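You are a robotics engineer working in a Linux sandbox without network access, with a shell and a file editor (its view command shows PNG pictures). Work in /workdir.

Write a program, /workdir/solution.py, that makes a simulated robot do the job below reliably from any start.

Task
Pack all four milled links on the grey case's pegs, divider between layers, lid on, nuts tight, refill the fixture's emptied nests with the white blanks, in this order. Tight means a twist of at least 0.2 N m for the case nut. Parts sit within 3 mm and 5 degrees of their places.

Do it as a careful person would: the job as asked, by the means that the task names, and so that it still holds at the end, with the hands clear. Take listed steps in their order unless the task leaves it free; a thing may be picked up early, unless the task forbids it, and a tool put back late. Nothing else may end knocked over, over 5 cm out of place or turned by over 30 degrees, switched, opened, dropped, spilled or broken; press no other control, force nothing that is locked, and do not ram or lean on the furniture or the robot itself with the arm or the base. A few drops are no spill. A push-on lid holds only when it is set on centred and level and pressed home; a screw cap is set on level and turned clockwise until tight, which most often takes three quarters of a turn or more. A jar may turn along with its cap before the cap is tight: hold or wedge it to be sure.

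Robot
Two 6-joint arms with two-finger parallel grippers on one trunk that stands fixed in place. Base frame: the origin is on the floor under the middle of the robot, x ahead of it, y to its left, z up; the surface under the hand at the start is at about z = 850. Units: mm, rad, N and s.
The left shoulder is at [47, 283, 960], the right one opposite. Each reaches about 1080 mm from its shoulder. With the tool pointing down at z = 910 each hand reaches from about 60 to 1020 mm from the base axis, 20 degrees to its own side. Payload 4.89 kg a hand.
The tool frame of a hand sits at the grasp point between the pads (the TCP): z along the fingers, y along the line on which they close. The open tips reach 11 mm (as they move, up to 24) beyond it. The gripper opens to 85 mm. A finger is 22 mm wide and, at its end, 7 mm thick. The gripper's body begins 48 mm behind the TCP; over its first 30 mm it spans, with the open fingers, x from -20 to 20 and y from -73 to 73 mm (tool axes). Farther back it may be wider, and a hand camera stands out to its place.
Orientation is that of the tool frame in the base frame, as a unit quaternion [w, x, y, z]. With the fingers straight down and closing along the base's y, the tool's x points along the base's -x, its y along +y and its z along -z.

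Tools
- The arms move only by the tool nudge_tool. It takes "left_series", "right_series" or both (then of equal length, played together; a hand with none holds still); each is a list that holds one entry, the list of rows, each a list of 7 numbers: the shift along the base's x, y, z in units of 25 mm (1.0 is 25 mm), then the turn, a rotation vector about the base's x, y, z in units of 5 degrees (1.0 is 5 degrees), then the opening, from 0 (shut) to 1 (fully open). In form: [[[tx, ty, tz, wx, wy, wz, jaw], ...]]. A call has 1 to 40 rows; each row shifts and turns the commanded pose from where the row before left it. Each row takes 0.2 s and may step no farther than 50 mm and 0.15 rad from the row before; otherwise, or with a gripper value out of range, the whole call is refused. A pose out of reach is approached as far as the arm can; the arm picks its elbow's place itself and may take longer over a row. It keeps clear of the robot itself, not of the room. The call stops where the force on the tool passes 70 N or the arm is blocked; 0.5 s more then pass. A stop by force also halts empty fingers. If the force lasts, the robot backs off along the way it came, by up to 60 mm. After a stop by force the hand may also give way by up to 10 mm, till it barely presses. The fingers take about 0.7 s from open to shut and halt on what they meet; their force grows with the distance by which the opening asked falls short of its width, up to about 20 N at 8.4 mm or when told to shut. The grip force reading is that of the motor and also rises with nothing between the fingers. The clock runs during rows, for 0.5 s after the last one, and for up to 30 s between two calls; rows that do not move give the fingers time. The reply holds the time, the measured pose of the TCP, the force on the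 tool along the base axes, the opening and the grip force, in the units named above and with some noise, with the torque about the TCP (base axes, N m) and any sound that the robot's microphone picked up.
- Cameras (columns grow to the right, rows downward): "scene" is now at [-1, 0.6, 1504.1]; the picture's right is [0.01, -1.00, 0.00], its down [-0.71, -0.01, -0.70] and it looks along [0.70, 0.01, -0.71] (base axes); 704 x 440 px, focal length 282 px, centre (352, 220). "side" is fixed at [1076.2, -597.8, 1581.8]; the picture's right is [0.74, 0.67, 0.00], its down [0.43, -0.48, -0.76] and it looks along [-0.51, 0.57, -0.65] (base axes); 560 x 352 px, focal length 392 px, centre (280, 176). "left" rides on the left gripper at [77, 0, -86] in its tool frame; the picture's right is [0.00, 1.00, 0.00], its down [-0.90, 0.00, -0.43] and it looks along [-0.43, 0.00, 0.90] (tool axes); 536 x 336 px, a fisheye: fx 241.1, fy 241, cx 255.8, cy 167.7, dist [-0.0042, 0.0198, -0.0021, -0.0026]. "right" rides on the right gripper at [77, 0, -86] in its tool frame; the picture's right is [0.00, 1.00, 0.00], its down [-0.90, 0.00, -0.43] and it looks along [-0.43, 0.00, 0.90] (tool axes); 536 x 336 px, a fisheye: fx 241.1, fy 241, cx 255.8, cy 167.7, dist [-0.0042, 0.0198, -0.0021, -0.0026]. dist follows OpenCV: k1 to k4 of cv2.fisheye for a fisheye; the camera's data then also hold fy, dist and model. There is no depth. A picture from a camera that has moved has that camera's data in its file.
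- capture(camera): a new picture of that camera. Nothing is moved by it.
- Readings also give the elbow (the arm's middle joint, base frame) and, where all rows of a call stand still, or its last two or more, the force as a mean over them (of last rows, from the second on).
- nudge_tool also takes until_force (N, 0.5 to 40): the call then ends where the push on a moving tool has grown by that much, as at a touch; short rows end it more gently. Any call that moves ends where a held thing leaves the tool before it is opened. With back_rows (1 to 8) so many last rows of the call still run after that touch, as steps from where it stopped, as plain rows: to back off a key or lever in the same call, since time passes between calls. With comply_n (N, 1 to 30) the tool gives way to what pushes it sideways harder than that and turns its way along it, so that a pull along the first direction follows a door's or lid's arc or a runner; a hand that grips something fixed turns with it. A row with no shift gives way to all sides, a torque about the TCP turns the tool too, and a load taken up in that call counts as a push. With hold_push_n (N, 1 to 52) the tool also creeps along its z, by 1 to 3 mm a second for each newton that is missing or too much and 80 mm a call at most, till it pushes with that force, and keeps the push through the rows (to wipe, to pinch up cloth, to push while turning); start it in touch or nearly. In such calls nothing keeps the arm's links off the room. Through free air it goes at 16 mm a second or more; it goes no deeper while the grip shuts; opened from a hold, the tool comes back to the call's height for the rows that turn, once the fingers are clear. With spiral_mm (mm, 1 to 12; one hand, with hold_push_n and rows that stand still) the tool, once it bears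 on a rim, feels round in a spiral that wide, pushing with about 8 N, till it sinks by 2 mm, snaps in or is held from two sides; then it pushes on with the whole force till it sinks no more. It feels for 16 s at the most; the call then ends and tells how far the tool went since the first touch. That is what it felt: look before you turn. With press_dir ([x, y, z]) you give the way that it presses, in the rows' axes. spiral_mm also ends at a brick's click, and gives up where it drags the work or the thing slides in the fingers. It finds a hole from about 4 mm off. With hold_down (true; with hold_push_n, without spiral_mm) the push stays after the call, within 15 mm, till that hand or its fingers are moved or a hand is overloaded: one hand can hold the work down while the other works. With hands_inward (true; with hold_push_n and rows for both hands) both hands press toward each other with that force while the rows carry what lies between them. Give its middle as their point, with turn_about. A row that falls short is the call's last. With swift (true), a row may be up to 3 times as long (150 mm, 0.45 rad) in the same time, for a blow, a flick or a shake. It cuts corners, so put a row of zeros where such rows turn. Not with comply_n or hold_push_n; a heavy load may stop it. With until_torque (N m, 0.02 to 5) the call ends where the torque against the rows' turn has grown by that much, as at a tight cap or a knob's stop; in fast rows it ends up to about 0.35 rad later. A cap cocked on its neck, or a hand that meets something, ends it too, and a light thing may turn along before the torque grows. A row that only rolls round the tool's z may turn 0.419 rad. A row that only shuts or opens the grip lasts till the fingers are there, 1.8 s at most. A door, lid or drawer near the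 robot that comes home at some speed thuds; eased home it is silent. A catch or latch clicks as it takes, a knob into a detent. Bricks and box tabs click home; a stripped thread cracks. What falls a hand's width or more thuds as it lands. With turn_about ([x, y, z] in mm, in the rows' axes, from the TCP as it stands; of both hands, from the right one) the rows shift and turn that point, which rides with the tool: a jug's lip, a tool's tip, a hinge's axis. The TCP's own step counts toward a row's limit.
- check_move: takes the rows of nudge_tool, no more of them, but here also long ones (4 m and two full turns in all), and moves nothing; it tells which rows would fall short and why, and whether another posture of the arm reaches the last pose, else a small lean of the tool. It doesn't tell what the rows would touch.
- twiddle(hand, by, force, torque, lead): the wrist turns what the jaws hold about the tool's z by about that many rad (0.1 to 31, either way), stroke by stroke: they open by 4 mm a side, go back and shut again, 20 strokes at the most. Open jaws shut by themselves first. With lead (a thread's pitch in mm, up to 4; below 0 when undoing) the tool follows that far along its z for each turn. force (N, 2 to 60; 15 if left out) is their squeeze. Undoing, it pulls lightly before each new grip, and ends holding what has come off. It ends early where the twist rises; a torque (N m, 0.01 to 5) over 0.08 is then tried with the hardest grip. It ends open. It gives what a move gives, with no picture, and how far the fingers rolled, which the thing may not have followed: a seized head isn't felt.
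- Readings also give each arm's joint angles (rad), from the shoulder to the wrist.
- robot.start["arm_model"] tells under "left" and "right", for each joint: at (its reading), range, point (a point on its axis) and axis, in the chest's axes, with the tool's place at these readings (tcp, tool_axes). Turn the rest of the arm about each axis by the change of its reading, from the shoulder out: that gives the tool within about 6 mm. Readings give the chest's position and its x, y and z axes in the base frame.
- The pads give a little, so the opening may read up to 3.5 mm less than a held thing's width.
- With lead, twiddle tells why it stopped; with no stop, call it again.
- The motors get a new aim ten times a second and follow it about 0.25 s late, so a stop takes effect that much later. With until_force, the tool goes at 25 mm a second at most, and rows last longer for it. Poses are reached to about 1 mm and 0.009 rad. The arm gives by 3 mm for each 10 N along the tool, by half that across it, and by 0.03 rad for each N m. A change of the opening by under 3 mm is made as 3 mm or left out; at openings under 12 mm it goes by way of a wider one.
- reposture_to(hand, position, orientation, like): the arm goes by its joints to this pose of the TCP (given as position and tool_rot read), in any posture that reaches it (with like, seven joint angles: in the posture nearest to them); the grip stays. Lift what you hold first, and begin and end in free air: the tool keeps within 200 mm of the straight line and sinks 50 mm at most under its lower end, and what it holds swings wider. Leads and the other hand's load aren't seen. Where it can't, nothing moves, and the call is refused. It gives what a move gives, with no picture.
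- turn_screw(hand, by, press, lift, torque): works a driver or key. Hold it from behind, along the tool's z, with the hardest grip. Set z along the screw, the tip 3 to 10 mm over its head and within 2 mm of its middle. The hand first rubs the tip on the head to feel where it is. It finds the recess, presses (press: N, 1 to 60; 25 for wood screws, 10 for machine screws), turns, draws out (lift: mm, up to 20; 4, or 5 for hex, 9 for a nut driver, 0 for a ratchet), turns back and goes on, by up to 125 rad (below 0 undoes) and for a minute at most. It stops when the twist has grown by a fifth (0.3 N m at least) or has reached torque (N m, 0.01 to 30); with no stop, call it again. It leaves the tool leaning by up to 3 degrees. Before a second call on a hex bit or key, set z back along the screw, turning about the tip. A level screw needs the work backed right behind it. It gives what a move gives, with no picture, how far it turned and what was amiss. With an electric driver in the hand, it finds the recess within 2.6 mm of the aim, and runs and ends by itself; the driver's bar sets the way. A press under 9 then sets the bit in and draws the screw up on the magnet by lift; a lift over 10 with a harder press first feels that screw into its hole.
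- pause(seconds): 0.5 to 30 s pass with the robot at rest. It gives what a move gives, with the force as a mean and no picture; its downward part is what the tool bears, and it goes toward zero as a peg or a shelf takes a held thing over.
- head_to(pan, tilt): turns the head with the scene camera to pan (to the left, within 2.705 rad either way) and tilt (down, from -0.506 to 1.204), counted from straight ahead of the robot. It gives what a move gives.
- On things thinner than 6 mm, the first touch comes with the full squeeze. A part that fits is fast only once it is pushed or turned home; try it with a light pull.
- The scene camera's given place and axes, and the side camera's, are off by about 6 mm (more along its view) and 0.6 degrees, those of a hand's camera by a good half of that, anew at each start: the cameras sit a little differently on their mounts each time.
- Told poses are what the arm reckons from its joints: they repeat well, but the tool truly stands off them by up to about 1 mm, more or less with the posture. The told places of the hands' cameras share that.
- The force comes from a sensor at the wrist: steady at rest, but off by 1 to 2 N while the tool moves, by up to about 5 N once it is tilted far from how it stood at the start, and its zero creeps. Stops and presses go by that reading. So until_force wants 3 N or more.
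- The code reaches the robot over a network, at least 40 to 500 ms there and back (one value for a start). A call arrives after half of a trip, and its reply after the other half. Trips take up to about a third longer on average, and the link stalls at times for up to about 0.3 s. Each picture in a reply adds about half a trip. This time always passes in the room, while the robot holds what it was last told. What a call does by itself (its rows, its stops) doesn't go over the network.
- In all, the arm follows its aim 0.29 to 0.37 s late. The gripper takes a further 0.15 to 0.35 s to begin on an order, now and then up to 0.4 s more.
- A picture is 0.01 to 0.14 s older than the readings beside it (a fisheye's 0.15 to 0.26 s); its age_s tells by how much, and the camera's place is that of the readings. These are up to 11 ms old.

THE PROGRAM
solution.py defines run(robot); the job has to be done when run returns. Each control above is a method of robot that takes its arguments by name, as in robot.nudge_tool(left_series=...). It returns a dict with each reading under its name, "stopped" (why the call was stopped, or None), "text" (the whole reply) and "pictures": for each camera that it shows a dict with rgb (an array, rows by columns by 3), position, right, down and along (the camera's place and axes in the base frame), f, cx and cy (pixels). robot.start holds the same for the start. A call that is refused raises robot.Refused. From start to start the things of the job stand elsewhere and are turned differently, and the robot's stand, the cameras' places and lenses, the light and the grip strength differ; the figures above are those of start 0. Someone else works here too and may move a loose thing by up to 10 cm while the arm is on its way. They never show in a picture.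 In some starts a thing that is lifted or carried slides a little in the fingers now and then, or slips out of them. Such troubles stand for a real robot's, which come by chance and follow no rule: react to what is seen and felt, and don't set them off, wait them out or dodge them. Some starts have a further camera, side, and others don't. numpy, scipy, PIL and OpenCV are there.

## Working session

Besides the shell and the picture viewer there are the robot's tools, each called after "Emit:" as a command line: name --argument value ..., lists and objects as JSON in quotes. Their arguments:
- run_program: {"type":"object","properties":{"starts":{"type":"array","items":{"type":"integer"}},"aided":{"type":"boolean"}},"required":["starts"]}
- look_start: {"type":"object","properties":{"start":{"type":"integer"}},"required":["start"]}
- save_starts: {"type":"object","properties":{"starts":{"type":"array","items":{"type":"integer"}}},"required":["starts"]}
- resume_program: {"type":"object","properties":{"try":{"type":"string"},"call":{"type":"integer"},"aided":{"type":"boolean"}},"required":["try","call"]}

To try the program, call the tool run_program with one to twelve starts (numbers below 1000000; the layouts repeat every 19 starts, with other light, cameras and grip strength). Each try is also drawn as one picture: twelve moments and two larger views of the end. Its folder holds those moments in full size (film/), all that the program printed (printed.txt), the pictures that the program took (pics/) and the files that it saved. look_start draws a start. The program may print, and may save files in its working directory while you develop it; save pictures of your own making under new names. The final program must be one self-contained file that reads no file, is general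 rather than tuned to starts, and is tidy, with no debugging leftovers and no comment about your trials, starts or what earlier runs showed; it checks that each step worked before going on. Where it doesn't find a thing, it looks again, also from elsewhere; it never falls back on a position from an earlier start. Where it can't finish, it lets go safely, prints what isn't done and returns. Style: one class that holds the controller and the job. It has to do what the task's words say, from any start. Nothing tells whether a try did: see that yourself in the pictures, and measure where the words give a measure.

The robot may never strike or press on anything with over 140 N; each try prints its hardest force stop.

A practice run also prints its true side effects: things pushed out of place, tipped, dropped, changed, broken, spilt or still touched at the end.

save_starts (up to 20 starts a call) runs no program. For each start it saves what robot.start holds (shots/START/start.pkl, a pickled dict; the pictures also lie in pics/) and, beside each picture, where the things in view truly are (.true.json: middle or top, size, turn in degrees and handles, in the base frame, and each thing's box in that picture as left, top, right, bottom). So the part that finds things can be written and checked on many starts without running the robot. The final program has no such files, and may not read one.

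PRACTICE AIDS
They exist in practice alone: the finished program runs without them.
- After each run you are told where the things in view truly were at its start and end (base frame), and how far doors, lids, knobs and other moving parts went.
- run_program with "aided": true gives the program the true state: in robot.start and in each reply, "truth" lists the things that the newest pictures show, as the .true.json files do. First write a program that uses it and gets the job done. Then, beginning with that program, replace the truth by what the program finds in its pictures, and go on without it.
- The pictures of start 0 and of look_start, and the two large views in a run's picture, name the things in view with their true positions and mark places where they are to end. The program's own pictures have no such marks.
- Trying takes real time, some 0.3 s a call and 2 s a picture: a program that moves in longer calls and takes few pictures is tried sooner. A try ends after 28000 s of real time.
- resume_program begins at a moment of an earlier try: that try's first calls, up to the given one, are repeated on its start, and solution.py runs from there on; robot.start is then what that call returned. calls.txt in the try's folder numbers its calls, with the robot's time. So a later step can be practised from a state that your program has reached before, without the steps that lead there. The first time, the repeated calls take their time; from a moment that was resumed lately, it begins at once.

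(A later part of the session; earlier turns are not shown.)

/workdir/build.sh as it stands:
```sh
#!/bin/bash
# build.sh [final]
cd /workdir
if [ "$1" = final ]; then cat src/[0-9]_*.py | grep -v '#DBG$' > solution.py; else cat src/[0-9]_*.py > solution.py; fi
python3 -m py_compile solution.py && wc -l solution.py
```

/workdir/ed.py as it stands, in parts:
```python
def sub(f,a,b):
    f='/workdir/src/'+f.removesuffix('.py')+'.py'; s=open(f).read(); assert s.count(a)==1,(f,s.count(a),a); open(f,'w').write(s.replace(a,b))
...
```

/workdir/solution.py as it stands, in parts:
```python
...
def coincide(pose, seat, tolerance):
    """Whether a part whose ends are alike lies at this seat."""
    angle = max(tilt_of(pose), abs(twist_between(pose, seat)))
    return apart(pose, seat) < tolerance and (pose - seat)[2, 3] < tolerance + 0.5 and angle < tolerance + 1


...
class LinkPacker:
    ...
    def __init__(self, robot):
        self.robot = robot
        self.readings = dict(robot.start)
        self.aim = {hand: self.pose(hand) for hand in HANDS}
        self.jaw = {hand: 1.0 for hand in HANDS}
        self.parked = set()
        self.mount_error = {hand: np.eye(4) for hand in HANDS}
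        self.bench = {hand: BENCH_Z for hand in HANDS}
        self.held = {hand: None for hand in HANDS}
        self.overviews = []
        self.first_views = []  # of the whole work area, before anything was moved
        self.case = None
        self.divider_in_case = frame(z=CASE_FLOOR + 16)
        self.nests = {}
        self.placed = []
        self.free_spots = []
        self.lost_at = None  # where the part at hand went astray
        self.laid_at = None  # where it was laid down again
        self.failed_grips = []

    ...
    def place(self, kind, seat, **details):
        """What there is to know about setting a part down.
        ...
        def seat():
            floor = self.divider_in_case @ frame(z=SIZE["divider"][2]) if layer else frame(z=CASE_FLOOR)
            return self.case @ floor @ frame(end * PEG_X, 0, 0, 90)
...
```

```bash
cd /workdir; cat src/5_handle* src/7_nuts*
```

```text
    # ------------------------------------------------------------------ picking

    @staticmethod
    def grasp_for(kind, lean, along=0.0):
        """The tool's pose in the frame of the part that it grips; along shifts it toward the camera's side."""
        lean = 0.0 if kind in NUTS else lean
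        along += KNOB_Y - 1.5 if kind == "divider" else 0
        sine = np.sin(np.radians(lean))
        tips = tool_pose(-along - 8 * sine, 0, TIP_HEIGHT[kind] + 11 * sine, 0, lean)
        return frame(yaw=90 * (kind in PLATES)) @ tips @ frame(z=-tip_reach(GRIP_WIDTH[kind]))

    @staticmethod
    def facing(part, grasp, heading):
        """The part's pose, end for end if that brings the tool's yaw nearer to this heading."""
        return min((part, part @ frame(yaw=180)), key=lambda pose: abs(yaw_of(pose @ grasp) - heading))

    def plan_grip(self, part, place):
        """The hand and grasp that best reach both the part and its place, and the reach that they have to spare."""
        plans = []
        for hand, lean, heading in itertools.product(place.hands, (LEAN, 32, 38), (25, -25)):
            grasp = self.grasp_for(place.kind, lean, place.along)
            start = self.facing(part, grasp, heading) @ grasp
            end = self.facing(place.seat(), grasp, place.heading[hand]) @ grasp
            spare = min(self.spare_reach(hand, shifted(tool, z=z)) for tool in (start, end) for z in (0, 45))
            spare = -100 if self.barred(hand, shifted(start, z=72)) else spare
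            merit = (min(spare, 25) - 0.5 * (lean - LEAN) + 0.002 * SIDE[hand] * (start[1, 3] + end[1, 3])
                     - 0.001 * abs(yaw_of(start) - yaw_of(end)))
            plans.append(SimpleNamespace(hand=hand, grasp=grasp, tool=start, spare=spare, merit=merit))
        return max(plans, key=lambda plan: plan.merit)

    def roomy_yaw(self, nut, others):
        """The turn of the fingers that keeps them clear of the case and of these other nuts."""
        def room(yaw):
            line = carried(frame(*nut[:3, 3], yaw), box_corners((0,), np.linspace(-58, 58, 13), (0,)))[:, None, :2]
            walls = carried(self.case, MODELS["case"][:, POINT])[:, :2]
            gaps = [np.linalg.norm(line[3:-3] - other[:2, 3], axis=2).min() - 25 for other in others]
            return min(12, np.linalg.norm(line - walls, axis=2).min() - 15, *gaps)
        return max((0, 30, -30, 60, -60, 90), key=room)

    def pick_loose(self, part, place):
        """Picks up the part that was seen about here, and tells with which hand; None if it is not there."""
        kind, close = place.kind, False
        freedom, count = ON_UNKNOWN_LEVEL if kind == "link" else ON_BENCH, 20 if kind == "nut" else 8
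        for _ in range(6):
            if close:
                if self.move(plan.hand, shifted(plan.tool, z=30), step=5.0, still=1, until_force=6):
                    self.move(plan.hand, shifted(self.aim[plan.hand], z=15), still=2)
            else:
                plan = self.plan_grip(part, place)
                if plan.spare < 0:
                    return None
                if freedom == ON_BENCH:
                    part = shifted(part, z=self.bench[plan.hand] - part[2, 3])
                self.travel(plan.hand, self.raised(plan.hand, shifted(plan.tool, z=72)), FULL_OPENING)
            results = self.search(self.look(plan.hand), kind, part, 130, freedom=freedom, count=count)
            poses = [found.pose for found in results if found.support > 0.75 and self.is_loose(kind, found.pose)]
            poses.sort(key=lambda pose: apart(pose, part))
            trace("  pick look", plan.hand, close, *map(show, results))  #DBG
            if not poses and not close:
                return None
            if not poses:
                close = False
                continue
            seen = frame(*poses[0][:3, 3], self.roomy_yaw(poses[0], poses[1:])) if kind == "nut" else poses[0]
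            seen = self.facing(seen, plan.grasp, yaw_of(plan.tool))
            if close and apart(seen, part) < 5:
                self.pick(plan.hand, kind, seen, plan.grasp)
                return plan.hand
            close, part, plan.tool = apart(seen, part) < 25, seen, seen @ plan.grasp
        return None

    def pick(self, hand, kind, part, grasp, leeway=5.0, room=12.0, **closing):
        """Closes the fingers on the part, at most leeway higher than planned, and lifts it a little."""
        tool, over, opening = part @ grasp, approach(part @ grasp), GRIP_WIDTH[kind] + room
        self.move(hand, shifted(over, z=max(0.0, (self.aim[hand] - over)[2, 3])), opening=opening, step=20, still=2)
        self.move(hand, over, tool, step=5.0, until_force=5.0)
        short = np.linalg.norm((self.pose(hand) - tool)[:3, 3])
        if short < leeway:
            self.move(hand, opening=0, still=1, **closing)
        trace("  grip", hand, kind, show(tool), "short", round(short, 1), "width", self.width(hand), self.readings[hand + "_grasp_force"], self.readings[hand + "_wrist_force"])  #DBG
        for view in self.overviews:
            view.disturbed.append((kind, part))
        if short < leeway and -4 < self.width(hand) - GRIP_WIDTH[kind] < leeway / 2:
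            grip = np.linalg.inv(self.pose(hand)) @ part
            centring = carried(grip, carried(grasp, (0, 0, tip_reach(GRIP_WIDTH[kind]))))[1]
            self.held[hand], self.lost_at = SimpleNamespace(kind=kind, grip=shifted(grip, y=-centring)), None
            if not self.move(hand, shifted(self.aim[hand], z=24), step=5.0, until_force=12):
                return
        self.lost_at = part
        self.failed_grips.append(SimpleNamespace(part=part, tool=tool))
        self.let_go(hand, opening)
        raise RuntimeError(f"the fingers did not get hold of the {kind}")

    def let_go(self, hand, opening, rise=45.0):
        self.held[hand] = None
        self.set_opening(hand, opening)
        self.move(hand, shifted(self.aim[hand], z=rise), step=15)

    def measure_grip(self, hand):
        """Measures how the held part sits in the fingers, and returns the view of what lies around it."""
        held, view = self.held[hand], self.look(hand)
        guess, pads, nut = view.tool @ held.grip, view.tool @ frame(z=18), held.kind == "nut"
        slides = [shifted(pads @ turn((0, pitch, 0)) @ np.linalg.inv(pads) @ guess, z=-slide)
                  for slide in (0, 4, 8, 12) for pitch in ((0,) if nut else (0, 8, -8))]
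        fits = [self.fit([view], held.kind, slid, SLID_DOWN if nut else IN_HAND) for slid in slides]
        found = max(fits, key=lambda fit: fit.support + 0.1 * (fit is fits[0]))
        change = six_of(np.linalg.inv(guess) @ found.pose)
        trace("  held", show(found), "change", change.round(2), [round(f.support, 2) for f in fits])  #DBG
        if held.kind not in PLATES and np.abs(change[2:5]).max() < (1.5 if nut else 2.5):
            found = self.fit([view], held.kind, guess, NOT_TIPPED)  # glare on a small part feigns a slight tilt
            trace("  held level", show(found), "change", six_of(np.linalg.inv(guess) @ found.pose).round(2))  #DBG
        if found.support > 0.6:
            held.grip = np.linalg.inv(view.tool) @ found.pose
        return self.without(view, self.part_solids(held.kind, view.tool @ held.grip))

    # ------------------------------------------------------------------ placing

    def tool_for(self, hand, seat, heading):
        """The tool's pose with the held part at this seat."""
        grasp = np.linalg.inv(self.held[hand].grip)
        if self.held[hand].kind == "nut":
            seat = frame(*seat[:3, 3], heading - yaw_of(grasp))
        return self.facing(seat, grasp, heading) @ grasp

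    def line_up(self, hand, place):
        """Measures the held part and its place in one picture, from beside the place or else from higher up."""
        (x, y), height = place.view_from
        for farther in (0, 0, 70, 0):
            seat = place.seat()
            tool = self.tool_for(hand, seat, place.heading[hand])
            aside = carried(frame(yaw=yaw_of(tool)), (x + farther, y, 0))
            self.travel(hand, shifted(tool, *aside[:2], self.bench[hand] + height + farther - seat[2, 3]))
            if place.measure(self.measure_grip(hand)) and apart(place.seat(), seat) < 15:
                trace("  seat", show(place.seat()))  #DBG
                return self.tool_for(hand, place.seat(), place.heading[hand])
        raise RuntimeError(f"the place of the {place.kind} could not be measured")

    def insert(self, hand, tool, place, probes):
        """Lowers the held part into its place; where it lands on an edge, tries a little to the side."""
        self.move(hand, shifted(tool, z=self.aim[hand][2, 3] - tool[2, 3]), step=30)
        if self.lower(hand, self.aim[hand][2, 3] - tool[2, 3] - place.entry - 7, step=5.0):
            self.move(hand, shifted(self.aim[hand], z=10))
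            return False
        for x, y in probes:
            self.settle(hand, shifted(tool, x * place.play, y * place.play, place.entry + 2), 0.45 * place.play)
            touched = self.lower(hand, place.entry + 7)
            short = self.pose(hand)[2, 3] - tool[2, 3]
            trace("  probe", x, y, "short", round(short, 2), "off", (self.pose(hand)[:2, 3] - tool[:2, 3]).round(2), self.readings[hand + "_wrist_force"], self.readings[hand + "_torque"])  #DBG
            if 1.5 < short < place.guided:
                self.lower(hand, short + 5, force=10.0)
                short = self.pose(hand)[2, 3] - tool[2, 3]
                trace("  pushed", round(short, 2))  #DBG
            if touched and short < min(3.5, 0.6 * place.guided):
                return True
            self.move(hand, shifted(self.aim[hand], z=place.entry + 4 - short), step=6.0)
            if not touched:
                break
        return False

    def put(self, hand, place):
        """Sets the held part into its place and makes sure that it sits there."""
        rounds = (PROBES[first:first + place.tries] for first in range(0, len(PROBES), place.tries))
        if not any(self.insert(hand, self.line_up(hand, place), place, probes) for probes in rounds):
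            raise RuntimeError(f"the {place.kind} did not go into its place")
        rise = self.bench[hand] + place.view_from[1] - place.seat()[2, 3]
        self.let_go(hand, GRIP_WIDTH[place.kind] + place.release, rise)
        self.move(hand, opening=FULL_OPENING, still=3)
        if not (self.sits(self.look(hand), place) or self.sits(self.look_over(place.seat(), 190, hand), place)):
            self.lost_at = place.seat()
            raise RuntimeError(f"the {place.kind} does not sit in its place")

    def sits(self, view, place):
        """Whether the part is seen in its place. A white blank, felt to go in, may be lost in the fixture's glare."""
        place.check(view)
        found = self.fit([view], place.kind, place.seat(), NOT_TIPPED if place.kind == "nut" else IN_HAND)
        trace("  placed", show(found), six_of(np.linalg.inv(place.seat()) @ found.pose).round(2))  #DBG
        if place.kind == "blank" and found.support < 0.8:
            return True
        return found.support > 0.6 and coincide(found.pose, place.seat(), 2.8)

    # ------------------------------------------------------------------ tightening

    def roll(self, hand, degrees, opening, step=23.0, still=0, **options):
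        """Sets the opening and then rolls the tool about its own axis, clockwise for a positive angle."""
        self.jaw[hand] = opening / FULL_OPENING
        count = int(np.ceil(abs(degrees) / step))
        axis, advance = self.aim[hand][:3, 2], NUT_PITCH * degrees / 360
        turning = [*map(float, np.r_[axis * advance / 25, axis * degrees / 5] / count), self.jaw[hand]]
        resting = [0.0] * 6 + [self.jaw[hand]]
        rows = [resting] + [turning] * count + [resting] * still
        self.readings.update(self.robot.nudge_tool(**{hand + "_series": [rows]}, **options))
        stopped = self.readings["stopped"]
        self.aim[hand] = self.pose(hand) if stopped else self.aim[hand] @ frame(z=advance, yaw=degrees)
        trace("   roll", round(degrees), round(yaw_of(self.pose(hand)), 1), self.width(hand), self.readings[hand + "_grasp_force"], self.readings[hand + "_torque"][2], (stopped or "")[:18], [(t["centre"][2], t.get("yaw")) for t in self.readings.get("truth", []) if t["name"] == "case nut" and np.hypot(*(t["centre"] - self.pose(hand)[:3, 3])[:2]) < 20])  #DBG
        return stopped

    def hold_case(self, hand, end):
        """Presses shut fingers on the lid, at the corner farthest from the nut that is to be turned."""
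        outward = SIDE[hand] * np.sign(self.case[1, 1])
        corner = carried(self.case, (-end * 58, outward * 42, LID_TOP))
        tool = tool_pose(*corner, 90 * SIDE[hand], 42) @ frame(11, 0, -tip_reach(0))
        self.parked.discard(hand)
        self.fly(hand, shifted(tool, y=70 * SIDE[hand], z=80), 0)
        self.move(hand, shifted(tool, z=12), step=25)
        if not self.lower(hand, 18) or abs(self.pose(hand)[2, 3] - tool[2, 3]) > 5:
            raise RuntimeError("the second hand did not find the lid")
        self.move(hand, still=5, hold_push_n=16, press_dir=[0, 0, -1], hold_down=True)
        trace("  holding", show(tool), show(self.pose(hand)), self.readings[hand + "_wrist_force"])  #DBG

    def release_case(self, hand):
        self.move(hand, shifted(self.pose(hand), z=25), shifted(self.pose(hand), y=70 * SIDE[hand], z=80), step=25)
        self.park(hand)

    def run_down(self, hand):
        """Turns the nut in long strokes until it meets the lid, and tells whether it did."""
        for _ in range(12):
            self.roll(hand, yaw_of(self.aim[hand]) - 125, NUT_OPENING)
            seated = self.roll(hand, 250, 0, until_torque=0.15)
            if seated or self.width(hand) < GRIP_WIDTH["nut"] - 5:
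                return bool(seated)
        return False

    def pull_tight(self, hand):
        """Turns the nut slowly up to a safe margin over the twist asked, or as far as the fingers hold."""
        for torque in (1.7 * TIGHT, 1.7 * TIGHT, 1.2 * TIGHT, 1.05 * TIGHT):
            self.roll(hand, yaw_of(self.aim[hand]) - 40.5, NUT_OPENING)
            self.set_opening(hand, 0)
            trace("  try torque", round(torque, 2))  #DBG
            if "torque" in (self.roll(hand, 48, 0, step=1.25, until_torque=torque) or ""):
                return True
        return False

    def find_nut(self, hand, end):
        """The pose of the nut on this end's stud, seen from where the hand is to turn it; None if it is not seen."""
        self.travel(hand, tool_pose(*carried(self.case, (end * STUD_X, 0, 105)), 90 * SIDE[hand]), FULL_OPENING)
        view = self.look(hand)
        self.measure_closed_case(view)
        seat = self.case @ frame(end * STUD_X, 0, LID_TOP)
        fits = [self.fit([view], "nut", shifted(seat, z=z), SLID_DOWN) for z in (0, 5)]
        found = max(fits, key=lambda fit: fit.support)
        trace("  tight nut", show(found), six_of(np.linalg.inv(seat) @ found.pose).round(2))  #DBG
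        return found.pose if found.support > 0.55 else None

    def tighten(self, hand, end):
        """Runs down and tightens the nut on this end's stud while the other hand holds the case."""
        other, nut = OTHER[hand], self.find_nut(hand, end)
        axis = (self.case @ frame(x=end * STUD_X) if nut is None else nut)[:2, 3]
        self.travel(hand, tool_pose(*axis, self.case[2, 3] + LID_TOP + 60, 90 * SIDE[hand]), NUT_OPENING)
        self.lower(hand, 60 - 3.5 - tip_reach(GRIP_WIDTH["nut"]), step=5.0)
        try:
            self.hold_case(other, end)
            return self.run_down(hand) and self.pull_tight(hand)
        finally:
            self.let_go(hand, NUT_OPENING)
            self.release_case(other)
```

```bash
cd /workdir; cat src/6_rescue*
```

```text
    # ------------------------------------------------------------------ parts that have gone astray

    def retake(self, old):
        """Takes an overview again and leaves clear only what has changed, or where the hands have been."""
        self.travel(old.hand, old.tool, FULL_OPENING)
        view, around = self.look(old.hand), np.ones((5, 5), np.uint8)
        before = old.image * np.median((view.image[view.clear] + 1) / (old.image[view.clear] + 1), axis=0)
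        before = before.astype(np.float32)
        excess = np.maximum(view.image - cv2.dilate(before, around), cv2.erode(before, around) - view.image)
        changed = ndimage.binary_opening(excess.max(axis=2) > 10 + 0.06 * before.mean(axis=2), np.ones((2, 2)))
        untouched = self.without(view, [solid for part in old.disturbed for solid in self.part_solids(*part)]).clear
        view.clear &= ndimage.maximum_filter(changed | view.clear & ~untouched, 13)
        view.centre = old.centre
        cv2.imwrite(f"fresh{self.shots}.png", (view.lens["rgb"] * (0.3 + 0.7 * view.clear[..., None]))[..., ::-1].astype(np.uint8))  #DBG
        return view

    def views_for_search(self):
        """Yields the first overviews anew, beginning where the part was lost, and then plain views of that place."""
        lost = self.lost_at[:2, 3]
        for old in sorted(self.first_views, key=lambda view: np.linalg.norm(view.centre - lost)):
            yield self.retake(old)
        for offset in ((0, 0), (90, 0), (0, 130), (0, -130)):
            view = self.look_over(frame(*lost + offset, BENCH_Z), 280)
            view.centre = lost + offset
            yield view

    def brass_spots(self, views, centre, reach, heights):
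        """The points around centre at which all these views show a lump of brass, the clearest first."""
        offsets = np.arange(-reach, reach, 2.0)
        points = np.stack(np.meshgrid(centre[0] + offsets, centre[1] + offsets, heights, indexing="ij"), axis=-1)
        scores = []
        for view in views:
            size = int(22 * view.lens["f"] / (view.camera[2, 3] - BENCH_Z)) | 1
            brass = cv2.GaussianBlur(brassiness(view.image) * view.clear, (size, size), size / 3)
            scores.append(ndimage.map_coordinates(brass, np.moveaxis(self.project(view, points), -1, 0)[::-1], order=1))
        score = np.prod(scores, axis=0) ** (1 / len(views))
        peaks = (score == ndimage.maximum_filter(score, 11)) & (score > 0.25)
        trace("   brass", [(p.round(0), round(s, 2)) for s, p in sorted(zip(score[peaks], points[peaks]), key=lambda a: -a[0])[:4]])  #DBG
        return points[peaks][np.argsort(-score[peaks])]

    def fallen_poses(self, view, kind, centre, reach):
        """Matches of a bar or plate around centre, at all the heights at which it can rest."""
        return [found for height in (0, 14, 28, 46, 78, 96)
                for found in self.search(view, kind, frame(*centre, BENCH_Z + height), reach, freedom=FALLEN)]

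    def leads(self, kind):
        """Yields points of the bench where the lost part may lie, each with the overviews that show it there."""
        yield self.lost_at[:2, 3], []
        for view in self.views_for_search():
            if kind == "nut":
                points = self.brass_spots([view], view.centre, 330, [BENCH_Z + 30])
            else:
                results = self.ranked(found for found in self.fallen_poses(view, kind, view.centre, 280)
                                      if found.seen > 0.5 and found.support > 0.7 and self.is_loose(kind, found.pose)
                                      and -15 < found.pose[2, 3] - BENCH_Z < FIXTURE_TOP + 20)
                trace("  fallen", *map(show, results[:5]))  #DBG
                points = [found.pose[:3, 3] for found in results]
            for point in points[:3]:
                yield point[:2], [view]

    def inspect(self, place, kind, least, point, overviews, centred=False):
        """Measures from two sides the lost part that may lie about this point; None if it is not there."""
        hand = self.nearer_hand(frame(*point))
        top = self.depths(hand, np.array([(*point, 0.0)]), self.blocks(), 15.0, 50.0)[0]
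        target = shifted(frame(*point, top), x=-50 * (top > BENCH_Z + 70))  # the fixture overhangs the bench
        views = [self.look_over(target, 190, hand, aside) for aside in ((-5, -40), (-55, 40))]
        if apart(target, place.seat()) < 130:
            place.measure(views[1])
        if kind == "nut":
            spots = self.brass_spots(views + overviews, point, 70, BENCH_Z + np.arange(0, 120, 2.0))[:2]
            postures = [("nut", 0, 0, 11), ("nut upside down", 0, 0, 5)]
            postures += [(*posture, yaw, 12) for posture in (("nut", 38), ("nut on edge", 0))
                         for yaw in range(0, 360, 20)]
            guesses = [(posture, frame(*spot, yaw) @ turn((0, tilt, 0)) @ frame(z=-middle))
                       for spot in spots for posture, tilt, yaw, middle in postures]
            guesses += [(kind, found.pose) for view in views
                        for found in self.search(view, kind, frame(*point, self.bench[hand]), 70)]
        else:
            guesses = [(kind, found.pose) for view in views for found in self.fallen_poses(view, kind, point, 70)]
        results = []
        for posture, guess in guesses:
            found = self.fit(views, posture, guess, FALLEN)
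            found.failures = sum(np.linalg.norm((found.pose - failed.part)[:3, 3]) < 6 for failed in self.failed_grips)
            tipped = np.linalg.norm(six_of(np.linalg.inv(guess) @ found.pose)[3:])
            found.merit = found.support - 0.005 * tipped - 0.04 * found.failures
            if found.merit > least and found.seen > 0.25:
                results.append(found)
        results.sort(key=lambda found: -found.merit)
        trace("  inspect", point.round(0), *[show(f) + "%.2f" % f.merit + "R" * bool(self.rests(hand, f)) + "N" * self.is_new(f) + "L" * any(self.looks_right(view, f) for view in views) for f in self.ranked(results)[:4]])  #DBG
        for found in results:
            alike = kind == "nut" or any(self.looks_right(view, found) for view in views)
            if alike and self.is_loose(kind, found.pose) and self.rests(hand, found) and self.is_new(found):
                if centred or np.linalg.norm(found.pose[:2, 3] - point) < 30:
                    return found
                again = self.inspect(place, kind, least, found.pose[:2, 3], [], centred=True)
                return again if again and again.merit > found.merit - 0.05 else found
        return None

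    def is_new(self, found):
        """Whether the first overviews do not show the same edges there, or a part has since been taken from there."""
        if any(np.linalg.norm((found.pose - pose)[:3, 3]) < 25 for _, pose in self.first_views[0].disturbed):
            return True
        fits = (self.fit([view], found.kind, found.pose, (2, 2, 2, 1, 1, 1), (2.5, 1.5)) for view in self.first_views)
        return all(fit.seen < 0.5 or fit.support < 0.9 * found.support for fit in fits)

    @staticmethod
    def rescue_grips(found):
        """Yields ways to grip a fallen part, each as its pose and a grasp; a rolled bar also across its corners."""
        kind, bar = found.kind, SIZE[found.kind][0] == SIZE["link"][0]
        roll = np.degrees(np.arcsin(found.pose[2, 1]))
        for back in (0, roll / 2, roll) if kind in BARS and abs(roll) > 8 else (0,):
            part = found.pose @ frame(z=8) @ turn((-back, 0, 0)) @ frame(z=-8 - abs(back) / 8)
            for yaw, lean, along in itertools.product(range(0, 360, 20 if kind in ROUND else 180), (LEAN, 0, 38),
                                                      (0, 8, -8, 18, -18, 35, -35) if bar else (0,)):
                yield SimpleNamespace(part=part, grasp=frame(yaw=yaw) @ LinkPacker.grasp_for(kind, lean, along),
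                                      merit=-0.1 * abs(along) - 0.15 * abs(back))

    def plan_rescue(self, found):
        """The grip on a fallen part that is within reach, keeps clear of things and is unlike those that failed."""
        blocks, plans = self.blocks(), []
        for room in (10, 5):
            solids = self.gripper_solids(GRIP_WIDTH[found.kind] + room) + [CAMERA_BODY]
            body = np.vstack([(solid[:, None] + solid).reshape(-1, 3) / 2 for solid in solids])
            for hand, plan in ((hand, plan) for hand in HANDS for plan in self.rescue_grips(found)):
                plan.hand, plan.room, tool = hand, room, plan.part @ plan.grasp
                spare = min(self.spare_reach(hand, pose) for pose in (tool, approach(tool)))
                if spare < 4 or abs(yaw_of(tool)) > 135 or self.barred(hand, self.raised(hand, approach(tool))):
                    continue
                swept = np.vstack([carried(pose, body) for pose in (tool, approach(tool))])
                plan.blocked = max(0.0, self.depths(hand, swept, blocks, margin=1.5).max())
                likeness = sum(1 / (1 + np.sum((six_of(np.linalg.inv(failed.tool) @ tool) / 20) ** 2))
                               for failed in self.failed_grips)
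                plan.merit += (min(spare, 20) - plan.blocked - 15 * likeness + 0.8 * room - 0.01 * abs(yaw_of(tool))
                               - 0.02 * tilt_of(tool) + 2 * (hand == self.nearer_hand(found.pose)))
                plan.note = (show(tool), room, round(float(plan.blocked), 1))  #DBG
                plans.append(plan)
        return max(plans, key=lambda plan: plan.merit, default=None)

    def drag_clear(self, found):
        """Slides a bar over the bench toward the open, with the shut fingertips pressed on its leading half."""
        hand, hull = self.nearer_hand(found.pose), np.vstack(self.part_solids(found.kind, found.pose))

        def crowding(yaw):
            swept = np.vstack([hull + carried(frame(yaw=yaw), (-length, 0, 0)) for length in (30, 60)])
            return sum(np.sum(self.depths(hand, swept, self.blocks(), -10.0, margin) > 0) for margin in (0, 10, 25))

        yaw = min((0, 30, -30, 60, -60, 90, -90), key=crowding)
        way = carried(frame(yaw=yaw), (-60, 0, 0))
        ends = carried(found.pose, box_corners((-22, 22), (0,), (SIZE[found.kind][2],)))
        tips = frame(*max(ends, key=lambda end: end @ way))
        upright = tool_pose(0, 0, 0, yaw, -15) @ frame(z=-tip_reach(0))
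        tools = [tips @ turn((roll, 0, 0)) @ upright for roll in range(0, 50, 10)]
        tool = min(tools, key=lambda tool: self.near_guard(hand, self.raised(hand, tool @ frame(z=-10))))
        self.travel(hand, self.raised(hand, tool), 0)
        self.lower(hand, (self.aim[hand] - tool)[2, 3] + 6, step=5.0)
        trace("  drag", yaw, show(tool), show(self.pose(hand)))  #DBG
        if (self.pose(hand) - tool)[2, 3] < 8:
            self.move(hand, shifted(self.aim[hand], *way), step=4.0, hold_push_n=6, press_dir=[0, 0, -1])
        self.move(hand, shifted(self.aim[hand], z=30), step=15)
        self.failed_grips.append(SimpleNamespace(part=found.pose, tool=tool))
        self.lost_at = shifted(found.pose, *way / 2)

    def seize(self, found):
        """Picks up a fallen part, and tells with which hand; None if no grip is within reach."""
        for nest in NESTS:
            if found.kind in BARS and coincide(found.pose, self.nests[nest] @ frame(yaw=90), 4.0):
                return self.fetch_from_nest(nest, found.kind)
        plan = self.plan_rescue(found)
        trace("  seize", show(found), plan and (plan.hand, round(plan.merit, 1), plan.note))  #DBG
        on_bench = found.pose[2, 3] < self.bench["left"] + 2.5 and tilt_of(found.pose) < 5
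        if found.kind in BARS and on_bench and (not plan or (found.failures + (plan.blocked > 6)) % 2):
            self.drag_clear(found)
            raise RuntimeError(f"the {found.kind} lay too close to other things to be gripped")
        if plan:
            over = self.raised(plan.hand, approach(plan.part @ plan.grasp))
            self.travel(plan.hand, self.within_reach(plan.hand, over), FULL_OPENING)
            self.pick(plan.hand, found.kind, plan.part, plan.grasp, leeway=9.0, room=plan.room, comply_n=6)
        return plan and plan.hand

    def set_aside(self, hand):
        """Lays the held part down on a free spot; a bar on edge so that it tips flat."""
        kind, grasp = self.held[hand].kind, np.linalg.inv(self.held[hand].grip)
        heading = frame(yaw=90 * SIDE[hand])
        posture = heading if kind == "nut on edge" else heading @ frame(yaw=-yaw_of(grasp))
        for x, y in self.free_spots:
            tool = frame(x, y, self.bench[hand]) @ turn((0, 42 * (kind == "bar on edge"), 0)) @ posture @ grasp
            self.travel(hand, shifted(tool, z=35))
            self.lower(hand, 50)
            trace("  laid", kind, x, y, round((self.pose(hand) - tool)[2, 3], 1))  #DBG
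            if (self.pose(hand) - tool)[2, 3] < 13:
                break
        self.held[hand], self.laid_at = None, shifted(heading, x, y, self.bench[hand])
        self.set_opening(hand, GRIP_WIDTH[kind] + 10)
        self.move(hand, self.aim[hand] @ frame(z=-35), step=10)

    def turn_up(self, hand, kind):
        """Brings the part that was laid down right way up, gripping it anew for each quarter turn."""
        while kind in QUARTER_TURNED:
            length, _, height = SIZE[kind]
            tips = tool_pose(min(length / 2, 42 - length / 2) - 9.5, 0, max(0, height - 42) + 6.5, 0, -32)
            grasp = tips @ frame(z=-tip_reach(GRIP_WIDTH[kind]))
            self.travel(hand, shifted(self.laid_at @ grasp, z=45), GRIP_WIDTH[kind] + 20)
            self.pick(hand, kind, self.laid_at, grasp, room=20.0)
            kind, held = QUARTER_TURNED[kind], self.held[hand]
            held.kind, held.grip = kind, held.grip @ frame(z=height / 2) @ turn((0, -90, 0)) @ frame(z=-length / 2)
            self.set_aside(hand)

    def lies_pocket_down(self, hand):
        """Whether the link that was laid down shows its smooth side; brings its pose up to date."""
        view = self.look_over(self.laid_at, 190, hand)
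        results = self.search(view, "link", self.laid_at, 60, freedom=ON_BENCH)
        if not results:
            return False
        self.laid_at = self.facing(results[0].pose, frame(), 90 * SIDE[hand])
        across = np.arange(-11.0, 12.0)
        shades = np.log([self.colours(view, self.laid_at, box_corners(np.arange(-14, 15, 2), (y,), (16,))).mean()
                         for y in across])
        trace("  pocket", show(results[0]), np.std(shades - np.polyval(np.polyfit(across, shades, 1), across)).round(3))  #DBG
        return np.std(shades - np.polyval(np.polyfit(across, shades, 1), across)) < 0.02

    def rescue(self, place):
        """Lays a lost part on a free spot, right way up, and tells True; False if it has fallen into its place."""
        rounds = [(place.kind, 0.78)] + [("bar on edge", 0.8)] * (place.kind in BARS) + [(place.kind, 0.62)]
        finds = (self.inspect(place, kind, least, *lead) for kind, least in rounds for lead in self.leads(kind))
        for found in filter(None, finds):
            if found.kind == place.kind != "nut" and coincide(found.pose, place.seat(), 2.8):
                return False
            hand = self.seize(found)
            if hand:
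                self.set_aside(hand)
                self.turn_up(hand, found.kind)
                if place.kind == "link" and self.lies_pocket_down(hand):
                    self.turn_up(hand, "link upside down")
                return True
        self.lost_at = self.laid_at = None
        raise RuntimeError(f"the lost {place.kind} was not found")
```

```bash
cd /workdir; cat src/8_job*; cat ed.py chk.sh
```

```text
    # ------------------------------------------------------------------ the places of the parts

    def measure_case(self, view, kind="case"):
        found = self.find_near(view, kind, self.case)
        if found:
            self.case = found.pose
        return bool(found)

    def measure_closed_case(self, view):
        return self.measure_case(view, "closed case")

    def measure_divider(self, view):
        if not self.measure_case(view):
            return False
        seat = self.case @ frame(z=CASE_FLOOR + 16)
        found = self.fit([view], "divider", seat, (2, 2, 0.5, 0.1, 0.1, 1), (3.5, 2.5, 1.5, 1.5))
        trace("  divider in case", show(found), six_of(np.linalg.inv(self.case) @ found.pose).round(2))  #DBG
        if found.support > 0.6:
            self.divider_in_case = np.linalg.inv(self.case) @ found.pose
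        return True

    def measure_nest(self, view, nest):
        found = self.find_near(view, nest, self.nests[nest])
        if found:
            self.nests[nest] = found.pose
        return bool(found)

    def place(self, kind, seat, **details):
        """What there is to know about setting a part down.

        seat gives the part's pose at its place, measure brings that up to date from a view, and check does so
        once the part is there. view_from is where the part is held for that view: a shift in the heading's axes
        and a height above the bench. The part may first touch at entry above its seat, is held by its guides
        from guided on, and has play to all sides. After so many tries the grip is measured anew, as a touch may
        shift it. The fingers open by release to let go.
        """
        place = SimpleNamespace(kind=kind, seat=seat, hands=HANDS, heading={"left": 90, "right": -90}, along=0.0,
                                measure=self.measure_case, view_from=((50, 0), 76), play=1.0, tries=4, release=10,
                                spots_tried=[])
        vars(place).update(details)
        vars(place).setdefault("check", place.measure)
        return place

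    def link_place(self, layer, end):
        def seat():
            floor = self.divider_in_case @ frame(z=SIZE["divider"][2]) if layer else frame(z=CASE_FLOOR)
            return self.case @ floor @ frame(end * PEG_X, 0, 0, 90)
        return self.place("link", seat, measure=self.measure_divider if layer else self.measure_case,
                          view_from=((25, 0), 80), entry=PEG_HEIGHT + 1, guided=PEG_HEIGHT - 1.5, release=5)

    def divider_place(self):
        return self.place("divider", lambda: self.case @ frame(z=CASE_FLOOR + 16),
                          entry=CASE_RIM - 20, guided=8, tries=1)

    def lid_place(self):
        return self.place("lid", lambda: self.case @ frame(z=CASE_RIM), check=self.measure_closed_case,
                          view_from=((60, 0), 72), entry=STUD_TOP - CASE_RIM, guided=14.5, play=0.7)

    def nut_place(self, end):
        return self.place("nut", lambda: self.case @ frame(end * STUD_X, 0, STUD_TOP - NUT_DROP),
                          hands=HANDS if end > 0 else ("left",), measure=self.measure_closed_case,
                          view_from=((35, 0), 76), entry=NUT_DROP, guided=4.5, play=0.8)

    def nest_place(self, nest):
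        heading, along = NEST_GRIP[nest]
        return self.place("blank", lambda: self.nests[nest] @ frame(yaw=90), hands=("left",), heading={"left": heading},
                          along=along, measure=lambda view: self.measure_nest(view, nest),
                          view_from=((0, heading), 115), entry=NEST_WALL, guided=11, play=0.6, release=6)

    # ------------------------------------------------------------------ the job

    def fetch_loose(self, place):
        for hint in self.hints(place.kind, place.spots_tried) if self.laid_at is None else [self.laid_at]:
            hand = self.pick_loose(hint, place)
            if hand:
                return hand
        self.lost_at, place.spots_tried = place.seat() if self.laid_at is None else self.laid_at, []
        raise RuntimeError(f"no loose {place.kind} was found")

    def fetch_from_nest(self, nest, kind="link"):
        heading, along = NEST_GRIP[nest]
        grasps = [self.grasp_for(kind, lean, along) for lean in (LEAN, 32, 38)]
        part = self.nests[nest] @ frame(yaw=heading)
        grasp = max(grasps, key=lambda grasp: min(25, self.spare_reach("left", shifted(part @ grasp, z=45))))
        self.travel("left", shifted(part @ grasp, z=45), FULL_OPENING)
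        if not self.measure_nest(self.look("left"), nest):
            raise RuntimeError(f"the {nest} could not be measured")
        self.pick("left", kind, self.nests[nest] @ frame(yaw=heading), grasp)
        return "left"

    def persist(self, attempts, action, *arguments):
        """Tries the action again after each setback, so many times at most, and returns its result."""
        for _ in range(attempts):
            try:
                return action(*arguments)
            except RuntimeError as setback:
                print(f"Setback: {setback}.")
                trace("!!!!! SETBACK", setback, "call", self.robot.n, show(self.lost_at))  #DBG
        raise RuntimeError("too many setbacks")

    def bring(self, place, nest):
        """One attempt to bring a part to its place, from whatever state the attempt before left it in."""
        for hand in HANDS:
            if self.held[hand]:
                self.set_aside(hand)
        if self.lost_at is None or self.rescue(place):
            place.hand = self.fetch_from_nest(nest) if nest and self.laid_at is None else self.fetch_loose(place)
            self.put(place.hand, place)

    def transfer(self, place, nest=None):
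        """Brings a part to its place, from a nest or from where it lies loose."""
        trace("=====", place.kind, nest, self.readings["t"], "call", self.robot.n)  #DBG
        self.persist(14, self.bring, place, nest)
        self.placed.append(place)
        self.lost_at, self.laid_at, self.failed_grips = None, None, []

    def fasten(self, end):
        """Sets a nut on this end's stud and tightens it."""
        place = self.nut_place(end)
        self.transfer(place)
        for _ in range(4):
            tight = self.persist(3, self.tighten, place.hand, end)
            nut = self.persist(3, self.find_nut, place.hand, end)
            if tight and (nut is None or (nut - self.case)[2, 3] < LID_TOP + 2):
                return
            if nut is None:
                self.lost_at = self.placed.pop().seat()
                self.transfer(place)
        raise RuntimeError("a nut did not get tight")

    def get_ready(self):
        """Checks the cameras, and finds the case, the nests and some free spots to lay things on."""
        self.first_views = [self.survey(*lookout) for lookout in LOOKOUTS[:2]]
        for hand in HANDS[::-1]:
            self.calibrate(hand)
        self.first_views += [self.survey(*lookout) for lookout in LOOKOUTS[2:4]]
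        self.case = self.find_fixed("case")
        nest = self.find_fixed("right nest")
        self.nests = {"right nest": nest, "left nest": nest @ frame(y=NEST_PITCH)}
        self.first_views.append(self.survey(*carried(nest, (30, NEST_PITCH - 100, 0))[:2]))
        spots = [(nest[0, 3] - APRON, y) for y in (0, 120, -120)]
        self.free_spots = sorted(spots, key=lambda spot: round(self.clutter(spot), 2))
        trace("  spots", [(np.round(s), round(self.clutter(s), 4)) for s in self.free_spots])  #DBG

    def work(self):
        steps = [
            ("finding the case and the fixture", lambda: self.persist(3, self.get_ready)),
            ("the first link", lambda: self.transfer(self.link_place(0, 1))),
            ("the second link", lambda: self.transfer(self.link_place(0, -1))),
            ("the divider", lambda: self.transfer(self.divider_place())),
            ("the third link", lambda: self.transfer(self.link_place(1, 1), "right nest")),
            ("the fourth link", lambda: self.transfer(self.link_place(1, -1), "left nest")),
            ("the lid", lambda: self.transfer(self.lid_place())),
            ("the far nut", lambda: self.fasten(1)),
            ("the near nut", lambda: self.fasten(-1)),
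            ("the right blank", lambda: self.transfer(self.nest_place("right nest"))),
            ("the left blank", lambda: self.transfer(self.nest_place("left nest"))),
        ]
        steps = steps[getattr(self, "skip", 0):]  #DBG
        try:
            while steps:
                steps[0][1]()
                steps.pop(0)
                trace("STATE", {k: v for k, v in vars(self).items() if k in ("bench", "parked")}, "call", self.robot.n); dump(self, len(steps))  #DBG
            print("The job is done.")
            trace("DONE", self.readings["t"])  #DBG
        except (RuntimeError, self.robot.Refused) as failure:
            print(f"Stopped: {failure}. Not done: {', '.join(name for name, _ in steps)}.")
            trace("!!!!! STOPPED", failure)  #DBG
        self.withdraw()

    def withdraw(self):
        """Lays down what is still held and takes both hands clear of the work."""
        for hand in sorted(HANDS, key=lambda hand: not self.held[hand]):
            try:
                if self.held[hand]:
                    self.set_aside(hand)
                self.park(hand)
            except (RuntimeError, self.robot.Refused) as failure:
                print(f"The {hand} hand could not be taken clear: {failure}.")


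def run(robot):
    robot = Counted(robot)  #DBG
    LinkPacker(robot).work()
class Counted:  #DBG
    def __init__(s, r): s.r = r; s.n = 0; s.start = r.start; s.Refused = r.Refused  #DBG
    def __getattr__(s, k):  #DBG
        def call(**a):  #DBG
            s.n += 1; r = getattr(s.r, k)(**a)  #DBG
            for line in r.get("text", "").splitlines():  #DBG
                if "sound" in line or "heard" in line or "microphone" in line: trace("   SOUND call", s.n, line[:200])  #DBG
            return r  #DBG
        return call  #DBG
def dump(P, left):  #DBG
    import pickle; pickle.dump(dict({k: v for k, v in vars(P).items() if k not in ("robot", "readings", "overviews", "first_views")}, placed=[(p.kind, p.seat()) for p in P.placed], firsts=[(v.shot, v.centre) for v in P.first_views], disturbed=P.first_views[0].disturbed, call=P.robot.n), open(f"state{11 - left}.pkl", "wb"))  #DBG
def sub(f,a,b):
    f='/workdir/src/'+f.removesuffix('.py')+'.py'; s=open(f).read(); assert s.count(a)==1,(f,s.count(a),a); open(f,'w').write(s.replace(a,b))
def cut(f,a,b,new):
    """replace from the start of a up to (not including) b"""
    f='/workdir/src/'+f.removesuffix('.py')+'.py'; s=open(f).read(); i=s.index(a); j=s.index(b,i) if b else len(s); open(f,'w').write(s[:i]+new+s[j:])
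#!/bin/bash
# chk.sh RUN : short digest of the logs
for r in /workdir/runs/$1_*; do echo "## $(basename $r) $(grep -c '^   picture' $r/log.txt) pics, $(grep -c '  probe' $r/log.txt) probes; case $(grep -m1 'near <case' $r/log.txt | sed -E 's/.*case \(([^ ]+ [^ ]+).*/\1/') -> $(grep 'near <closed' $r/log.txt | tail -1 | sed -E 's/.*case \(([^ ]+ [^ ]+) [^ ]+ (y[^ ]+).*/\1 \2/'); torque $(grep 'try torque' $r/log.txt | awk '{printf $3" "}'); nuts $(grep 'tight nut' $r/log.txt | sed -E 's/.* sup ([^ ]+) .*\[ *([^ ]+) +([^ ]+) +([^ ]+) .*/\1:\4/' | tr '\n' ' ')"; grep -E "SETBACK|STOPPED|SOUND" $r/log.txt | cut -c1-170; done
```

```bash
cd /workdir; ls runs | tail -15; grep -h "placed <blank" runs/*/log.txt | awk '{for(i=1;i<=NF;i++) if($i=="sup") s=$(i+1); if (s<0.8) print}' | sort -t' ' -k10 | awk '{print}' | cut -c1-170 | head -70; grep -l "does not sit" runs/*/log.txt
```

```text
035_start142
036_start139
036_start141
037_start139
038_start139
039_start141
040_start139
041_start0
041_start1
041_start13
041_start17
041_start3
041_start5
041_start6
041_start9
  placed <blank (855.8 357.7 926.6 y89.83 t0.80) sup 0.67 hol 0.00 seen 1.00 dbt 0.31> [-0.01  0.37 -0.34 -0.06  0.77 -0.18]
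  placed <blank (855.8 406.1 926.4 y89.80 t0.34) sup 0.68 hol 0.00 seen 1.00 dbt 0.30> [ 0.01 -0.09 -0.44  0.32  0.13 -0.07]
  placed <blank (856.6 -49.0 927.2 y90.12 t0.88) sup 0.68 hol 0.00 seen 1.00 dbt 0.36> [ 0.03 -0.15 -0.25  0.01 -0.9   0.21]
  placed <blank (806.2 307.0 927.0 y90.28 t0.28) sup 0.69 hol 0.00 seen 1.00 dbt 0.31> [ 0.11 -0.21 -0.3   0.14  0.27  0.26]
  placed <blank (856.2 -48.8 925.9 y89.67 t1.91) sup 0.69 hol 0.00 seen 1.00 dbt 0.35> [ 0.05  0.06 -0.55  0.51 -1.76 -0.33]
  placed <blank (806.5 100.8 925.2 y89.76 t1.38) sup 0.69 hol 0.00 seen 1.00 dbt 0.37> [-0.08 -0.   -1.57 -0.2  -1.32 -0.23]
  placed <blank (855.3 51.8 926.9 y90.03 t1.31) sup 0.70 hol 0.00 seen 1.00 dbt 0.34> [ 0.06  0.5   0.1   0.14 -1.21 -0.04]
  placed <blank (805.9 -49.0 926.8 y89.79 t1.91) sup 0.70 hol 0.00 seen 1.00 dbt 0.35> [ 0.07  0.01 -0.39 -0.38 -1.94 -0.16]
  placed <blank (857.1 -48.3 926.1 y89.62 t0.93) sup 0.70 hol 0.00 seen 1.00 dbt 0.35> [ 0.12  0.08 -0.48  0.24 -0.86 -0.42]
  placed <blank (856.0 307.8 926.3 y89.91 t0.54) sup 0.71 hol 0.00 seen 1.00 dbt 0.31> [-0.05  0.35 -0.42 -0.13  0.64 -0.14]
  placed <blank (805.7 307.0 927.1 y89.97 t0.68) sup 0.71 hol 0.00 seen 1.00 dbt 0.32> [ 0.2   0.15 -0.26 -0.25  0.67 -0.06]
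  placed <blank (906.2 150.8 926.8 y89.42 t1.80) sup 0.71 hol 0.00 seen 1.00 dbt 0.35> [ 0.05 -0.38 -0.7   0.25 -1.79 -0.47]
  placed <blank (806.1 457.4 927.3 y90.15 t0.45) sup 0.73 hol 0.00 seen 1.00 dbt 0.31> [ 0.22  0.35  0.    0.31 -0.27  0.09]
  placed <blank (805.1 101.9 925.6 y89.58 t1.88) sup 0.73 hol 0.00 seen 1.00 dbt 0.35> [ 0.1  -0.01 -0.13  0.21 -1.79 -0.48]
  placed <blank (856.0 50.2 925.8 y89.69 t1.93) sup 0.73 hol 0.00 seen 1.00 dbt 0.35> [ 0.1  -0.08 -0.72 -0.53 -1.9  -0.23]
  placed <blank (807.4 -47.1 925.5 y90.01 t1.63) sup 0.73 hol 0.00 seen 1.00 dbt 0.35> [ 0.19 -0.04 -0.92 -0.22 -1.63 -0.11]
  placed <blank (805.6 457.7 928.0 y90.08 t0.44) sup 0.74 hol 0.00 seen 1.00 dbt 0.31> [ 0.16  0.68  0.51 -0.01  0.41  0.05]
  placed <blank (857.2 1.3 926.3 y89.84 t0.96) sup 0.74 hol 0.00 seen 1.00 dbt 0.33> [ 0.1  -0.1  -0.62  0.01 -1.01 -0.03]
  placed <blank (856.2 100.8 927.2 y90.14 t1.86) sup 0.74 hol 0.00 seen 1.00 dbt 0.35> [-0.    0.08 -0.61  0.66 -1.76  0.17]
  placed <blank (856.3 50.3 926.0 y89.83 t1.96) sup 0.74 hol 0.00 seen 1.00 dbt 0.35> [-0.09 -0.01 -0.12  0.09 -1.93 -0.1 ]
  placed <blank (856.1 457.4 926.8 y90.01 t1.25) sup 0.75 hol 0.00 seen 1.00 dbt 0.30> [ 0.04  0.11 -0.76 -1.12  0.74 -0.11]
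  placed <blank (856.1 357.2 927.1 y89.86 t0.53) sup 0.75 hol 0.00 seen 1.00 dbt 0.31> [ 0.06  0.57 -0.48 -0.03  0.6  -0.19]
  placed <blank (906.0 506.6 927.5 y90.18 t1.21) sup 0.75 hol 0.00 seen 1.00 dbt 0.31> [ 0.17 -0.31 -0.13 -0.77  1.05  0.17]
  placed <blank (805.3 457.5 925.7 y90.05 t0.84) sup 0.75 hol 0.00 seen 1.00 dbt 0.34> [ 0.17 -0.09 -0.22 -0.39  0.68 -0.03]
  placed <blank (805.9 -48.9 926.2 y89.73 t2.21) sup 0.75 hol 0.00 seen 1.00 dbt 0.34> [ 0.25  0.05 -1.18 -0.03 -2.24 -0.24]
  placed <blank (806.4 101.3 926.4 y89.95 t1.50) sup 0.75 hol 0.00 seen 1.00 dbt 0.35> [ 0.25 -0.15 -0.73 -0.3  -1.48  0.03]
  placed <blank (906.0 150.7 924.6 y89.81 t0.18) sup 0.75 hol 0.00 seen 1.00 dbt 0.36> [-0.72  0.41 -3.01  0.19 -0.08  0.02]
  placed <blank (856.0 0.4 926.5 y89.75 t1.86) sup 0.76 hol 0.00 seen 1.00 dbt 0.33> [ 0.02 -0.08 -0.53 -0.07 -1.77 -0.09]
  placed <blank (857.0 1.0 926.2 y89.82 t1.59) sup 0.76 hol 0.00 seen 1.00 dbt 0.33> [ 0.13 -0.22 -1.12 -0.28 -1.61 -0.05]
  placed <blank (856.9 1.7 925.7 y89.59 t2.68) sup 0.76 hol 0.00 seen 1.00 dbt 0.34> [ 0.02 -0.23 -1.13 -0.6  -2.58 -0.32]
  placed <blank (905.7 151.4 926.3 y89.90 t2.44) sup 0.76 hol 0.00 seen 1.00 dbt 0.34> [ 0.37  0.08 -1.04 -0.22 -2.39 -0.03]
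  placed <blank (806.3 0.7 926.6 y89.55 t1.93) sup 0.76 hol 0.00 seen 1.00 dbt 0.35> [ 0.13 -0.   -0.75  0.16 -1.88 -0.31]
  placed <blank (806.0 1.6 927.3 y89.83 t2.25) sup 0.76 hol 0.00 seen 1.00 dbt 0.35> [ 0.35 -0.01 -0.43 -0.85 -2.06 -0.19]
  placed <blank (855.7 1.5 925.9 y89.80 t2.00) sup 0.76 hol 0.00 seen 1.00 dbt 0.36> [ 0.28 -0.31 -1.67 -0.24 -1.95 -0.23]
  placed <blank (806.2 101.3 926.5 y89.89 t1.44) sup 0.76 hol 0.00 seen 1.00 dbt 0.36> [-0.01  0.03 -1.03  0.14 -1.44 -0.09]
  placed <blank (856.3 407.5 927.9 y90.15 t0.48) sup 0.77 hol 0.00 seen 1.00 dbt 0.31> [-0.14  0.16 -0.8   0.11  0.51  0.03]
  placed <blank (855.8 407.7 925.7 y90.16 t0.59) sup 0.77 hol 0.00 seen 1.00 dbt 0.34> [ 0.13  0.07 -0.51  0.04  0.62  0.02]
  placed <blank (805.7 1.3 925.5 y89.55 t2.53) sup 0.77 hol 0.00 seen 1.00 dbt 0.34> [ 0.2  -0.05 -0.88  0.17 -2.45 -0.37]
  placed <blank (806.3 100.9 926.4 y90.07 t1.19) sup 0.77 hol 0.00 seen 1.00 dbt 0.36> [-0.    0.16 -0.95  0.1  -1.17  0.12]
  placed <blank (905.7 0.7 925.2 y90.04 t0.60) sup 0.78 hol 0.00 seen 0.96 dbt 0.34> [-0.7   0.02 -1.15  0.03  0.51  0.11]
  placed <blank (856.6 357.5 926.6 y89.66 t0.91) sup 0.79 hol 0.00 seen 1.00 dbt 0.31> [-0.02  0.   -0.37 -0.25  0.9  -0.32]
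  placed <blank (857.2 100.7 926.1 y89.66 t2.45) sup 0.79 hol 0.00 seen 1.00 dbt 0.33> [ 0.16 -0.63 -1.01 -0.36 -2.4  -0.23]
  placed <blank (856.0 2.3 927.0 y89.67 t2.05) sup 0.79 hol 0.00 seen 1.00 dbt 0.33> [ 0.17 -0.08 -0.47  0.18 -1.93 -0.25]
  placed <blank (856.9 100.3 927.2 y89.75 t0.89) sup 0.79 hol 0.00 seen 1.00 dbt 0.33> [-0.09 -0.39 -0.24 -0.07 -0.93 -0.07]
  placed <blank (805.9 100.5 925.8 y89.70 t2.85) sup 0.79 hol 0.00 seen 1.00 dbt 0.34> [ 0.23 -0.31 -1.11 -0.46 -2.76 -0.31]
  placed <blank (856.1 51.3 925.7 y90.03 t2.03) sup 0.79 hol 0.00 seen 1.00 dbt 0.35> [ 0.26 -0.11 -1.19 -0.19 -2.03  0.1 ]
  placed <blank (805.7 100.9 926.7 y89.86 t1.82) sup 0.79 hol 0.00 seen 1.00 dbt 0.35> [ 0.31  0.22 -0.64 -0.64 -1.66 -0.  ]
  placed <blank (806.3 -49.1 925.7 y89.47 t2.21) sup 0.79 hol 0.00 seen 1.00 dbt 0.35> [ 0.34 -0.16 -1.18  0.04 -2.18 -0.37]
runs/012_start3/log.txt
runs/014_start18/log.txt
runs/014_start32/log.txt
runs/019_start43/log.txt
```

```bash
cd /workdir; cat > e1.py <<'EOF'
from ed import *
sub('5_handle', '''        if place.kind == "blank" and found.support < 0.8:
            return True
        return found.support > 0.6 and coincide(found.pose, place.seat(), 2.8)
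''', '''        return coincide(found.pose, place.seat(), 2.8) if found.support > 0.6 else place.kind == "blank"
''')
sub('1_head', '''        self.robot = robot
''', '''        self.robot = robot
        self.setbacks = (RuntimeError, ValueError, robot.Refused)
''')
sub('8_job', '''            except RuntimeError as setback:''', '''            except self.setbacks as setback:''')
sub('8_job', '''        except (RuntimeError, self.robot.Refused) as failure:
            print(f"Stopped''', '''        except self.setbacks as failure:
            print(f"Stopped''')
sub('8_job', '''            except (RuntimeError, self.robot.Refused) as failure:''', '''            except self.setbacks as failure:''')
EOF
python3 e1.py && ./build.sh final && python3 lint.py; awk 'length>120' solution.py | wc -l; grep -n -i -E "trace|DBG|open\(|pickle|truth|imwrite|start [0-9]" solution.py; rm -rf src_v42; cp -r src src_v42; cp solution.py final_v42.txt
```

```text
1509 solution.py
unused globals ['run']
unused methods ['__init__']
attrs never read []
unpack unused set() undefined {'first'}
misses unused set() undefined {'measurements', 'unpack', 'self'}
room unused set() undefined {'others', 'self', 'nut'}
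crowding unused set() undefined {'self', 'hull'}
seat unused set() undefined {'layer', 'self', 'end'}
misses unused set() undefined {'normal', 'shown', 'found', 'self'}
0
```

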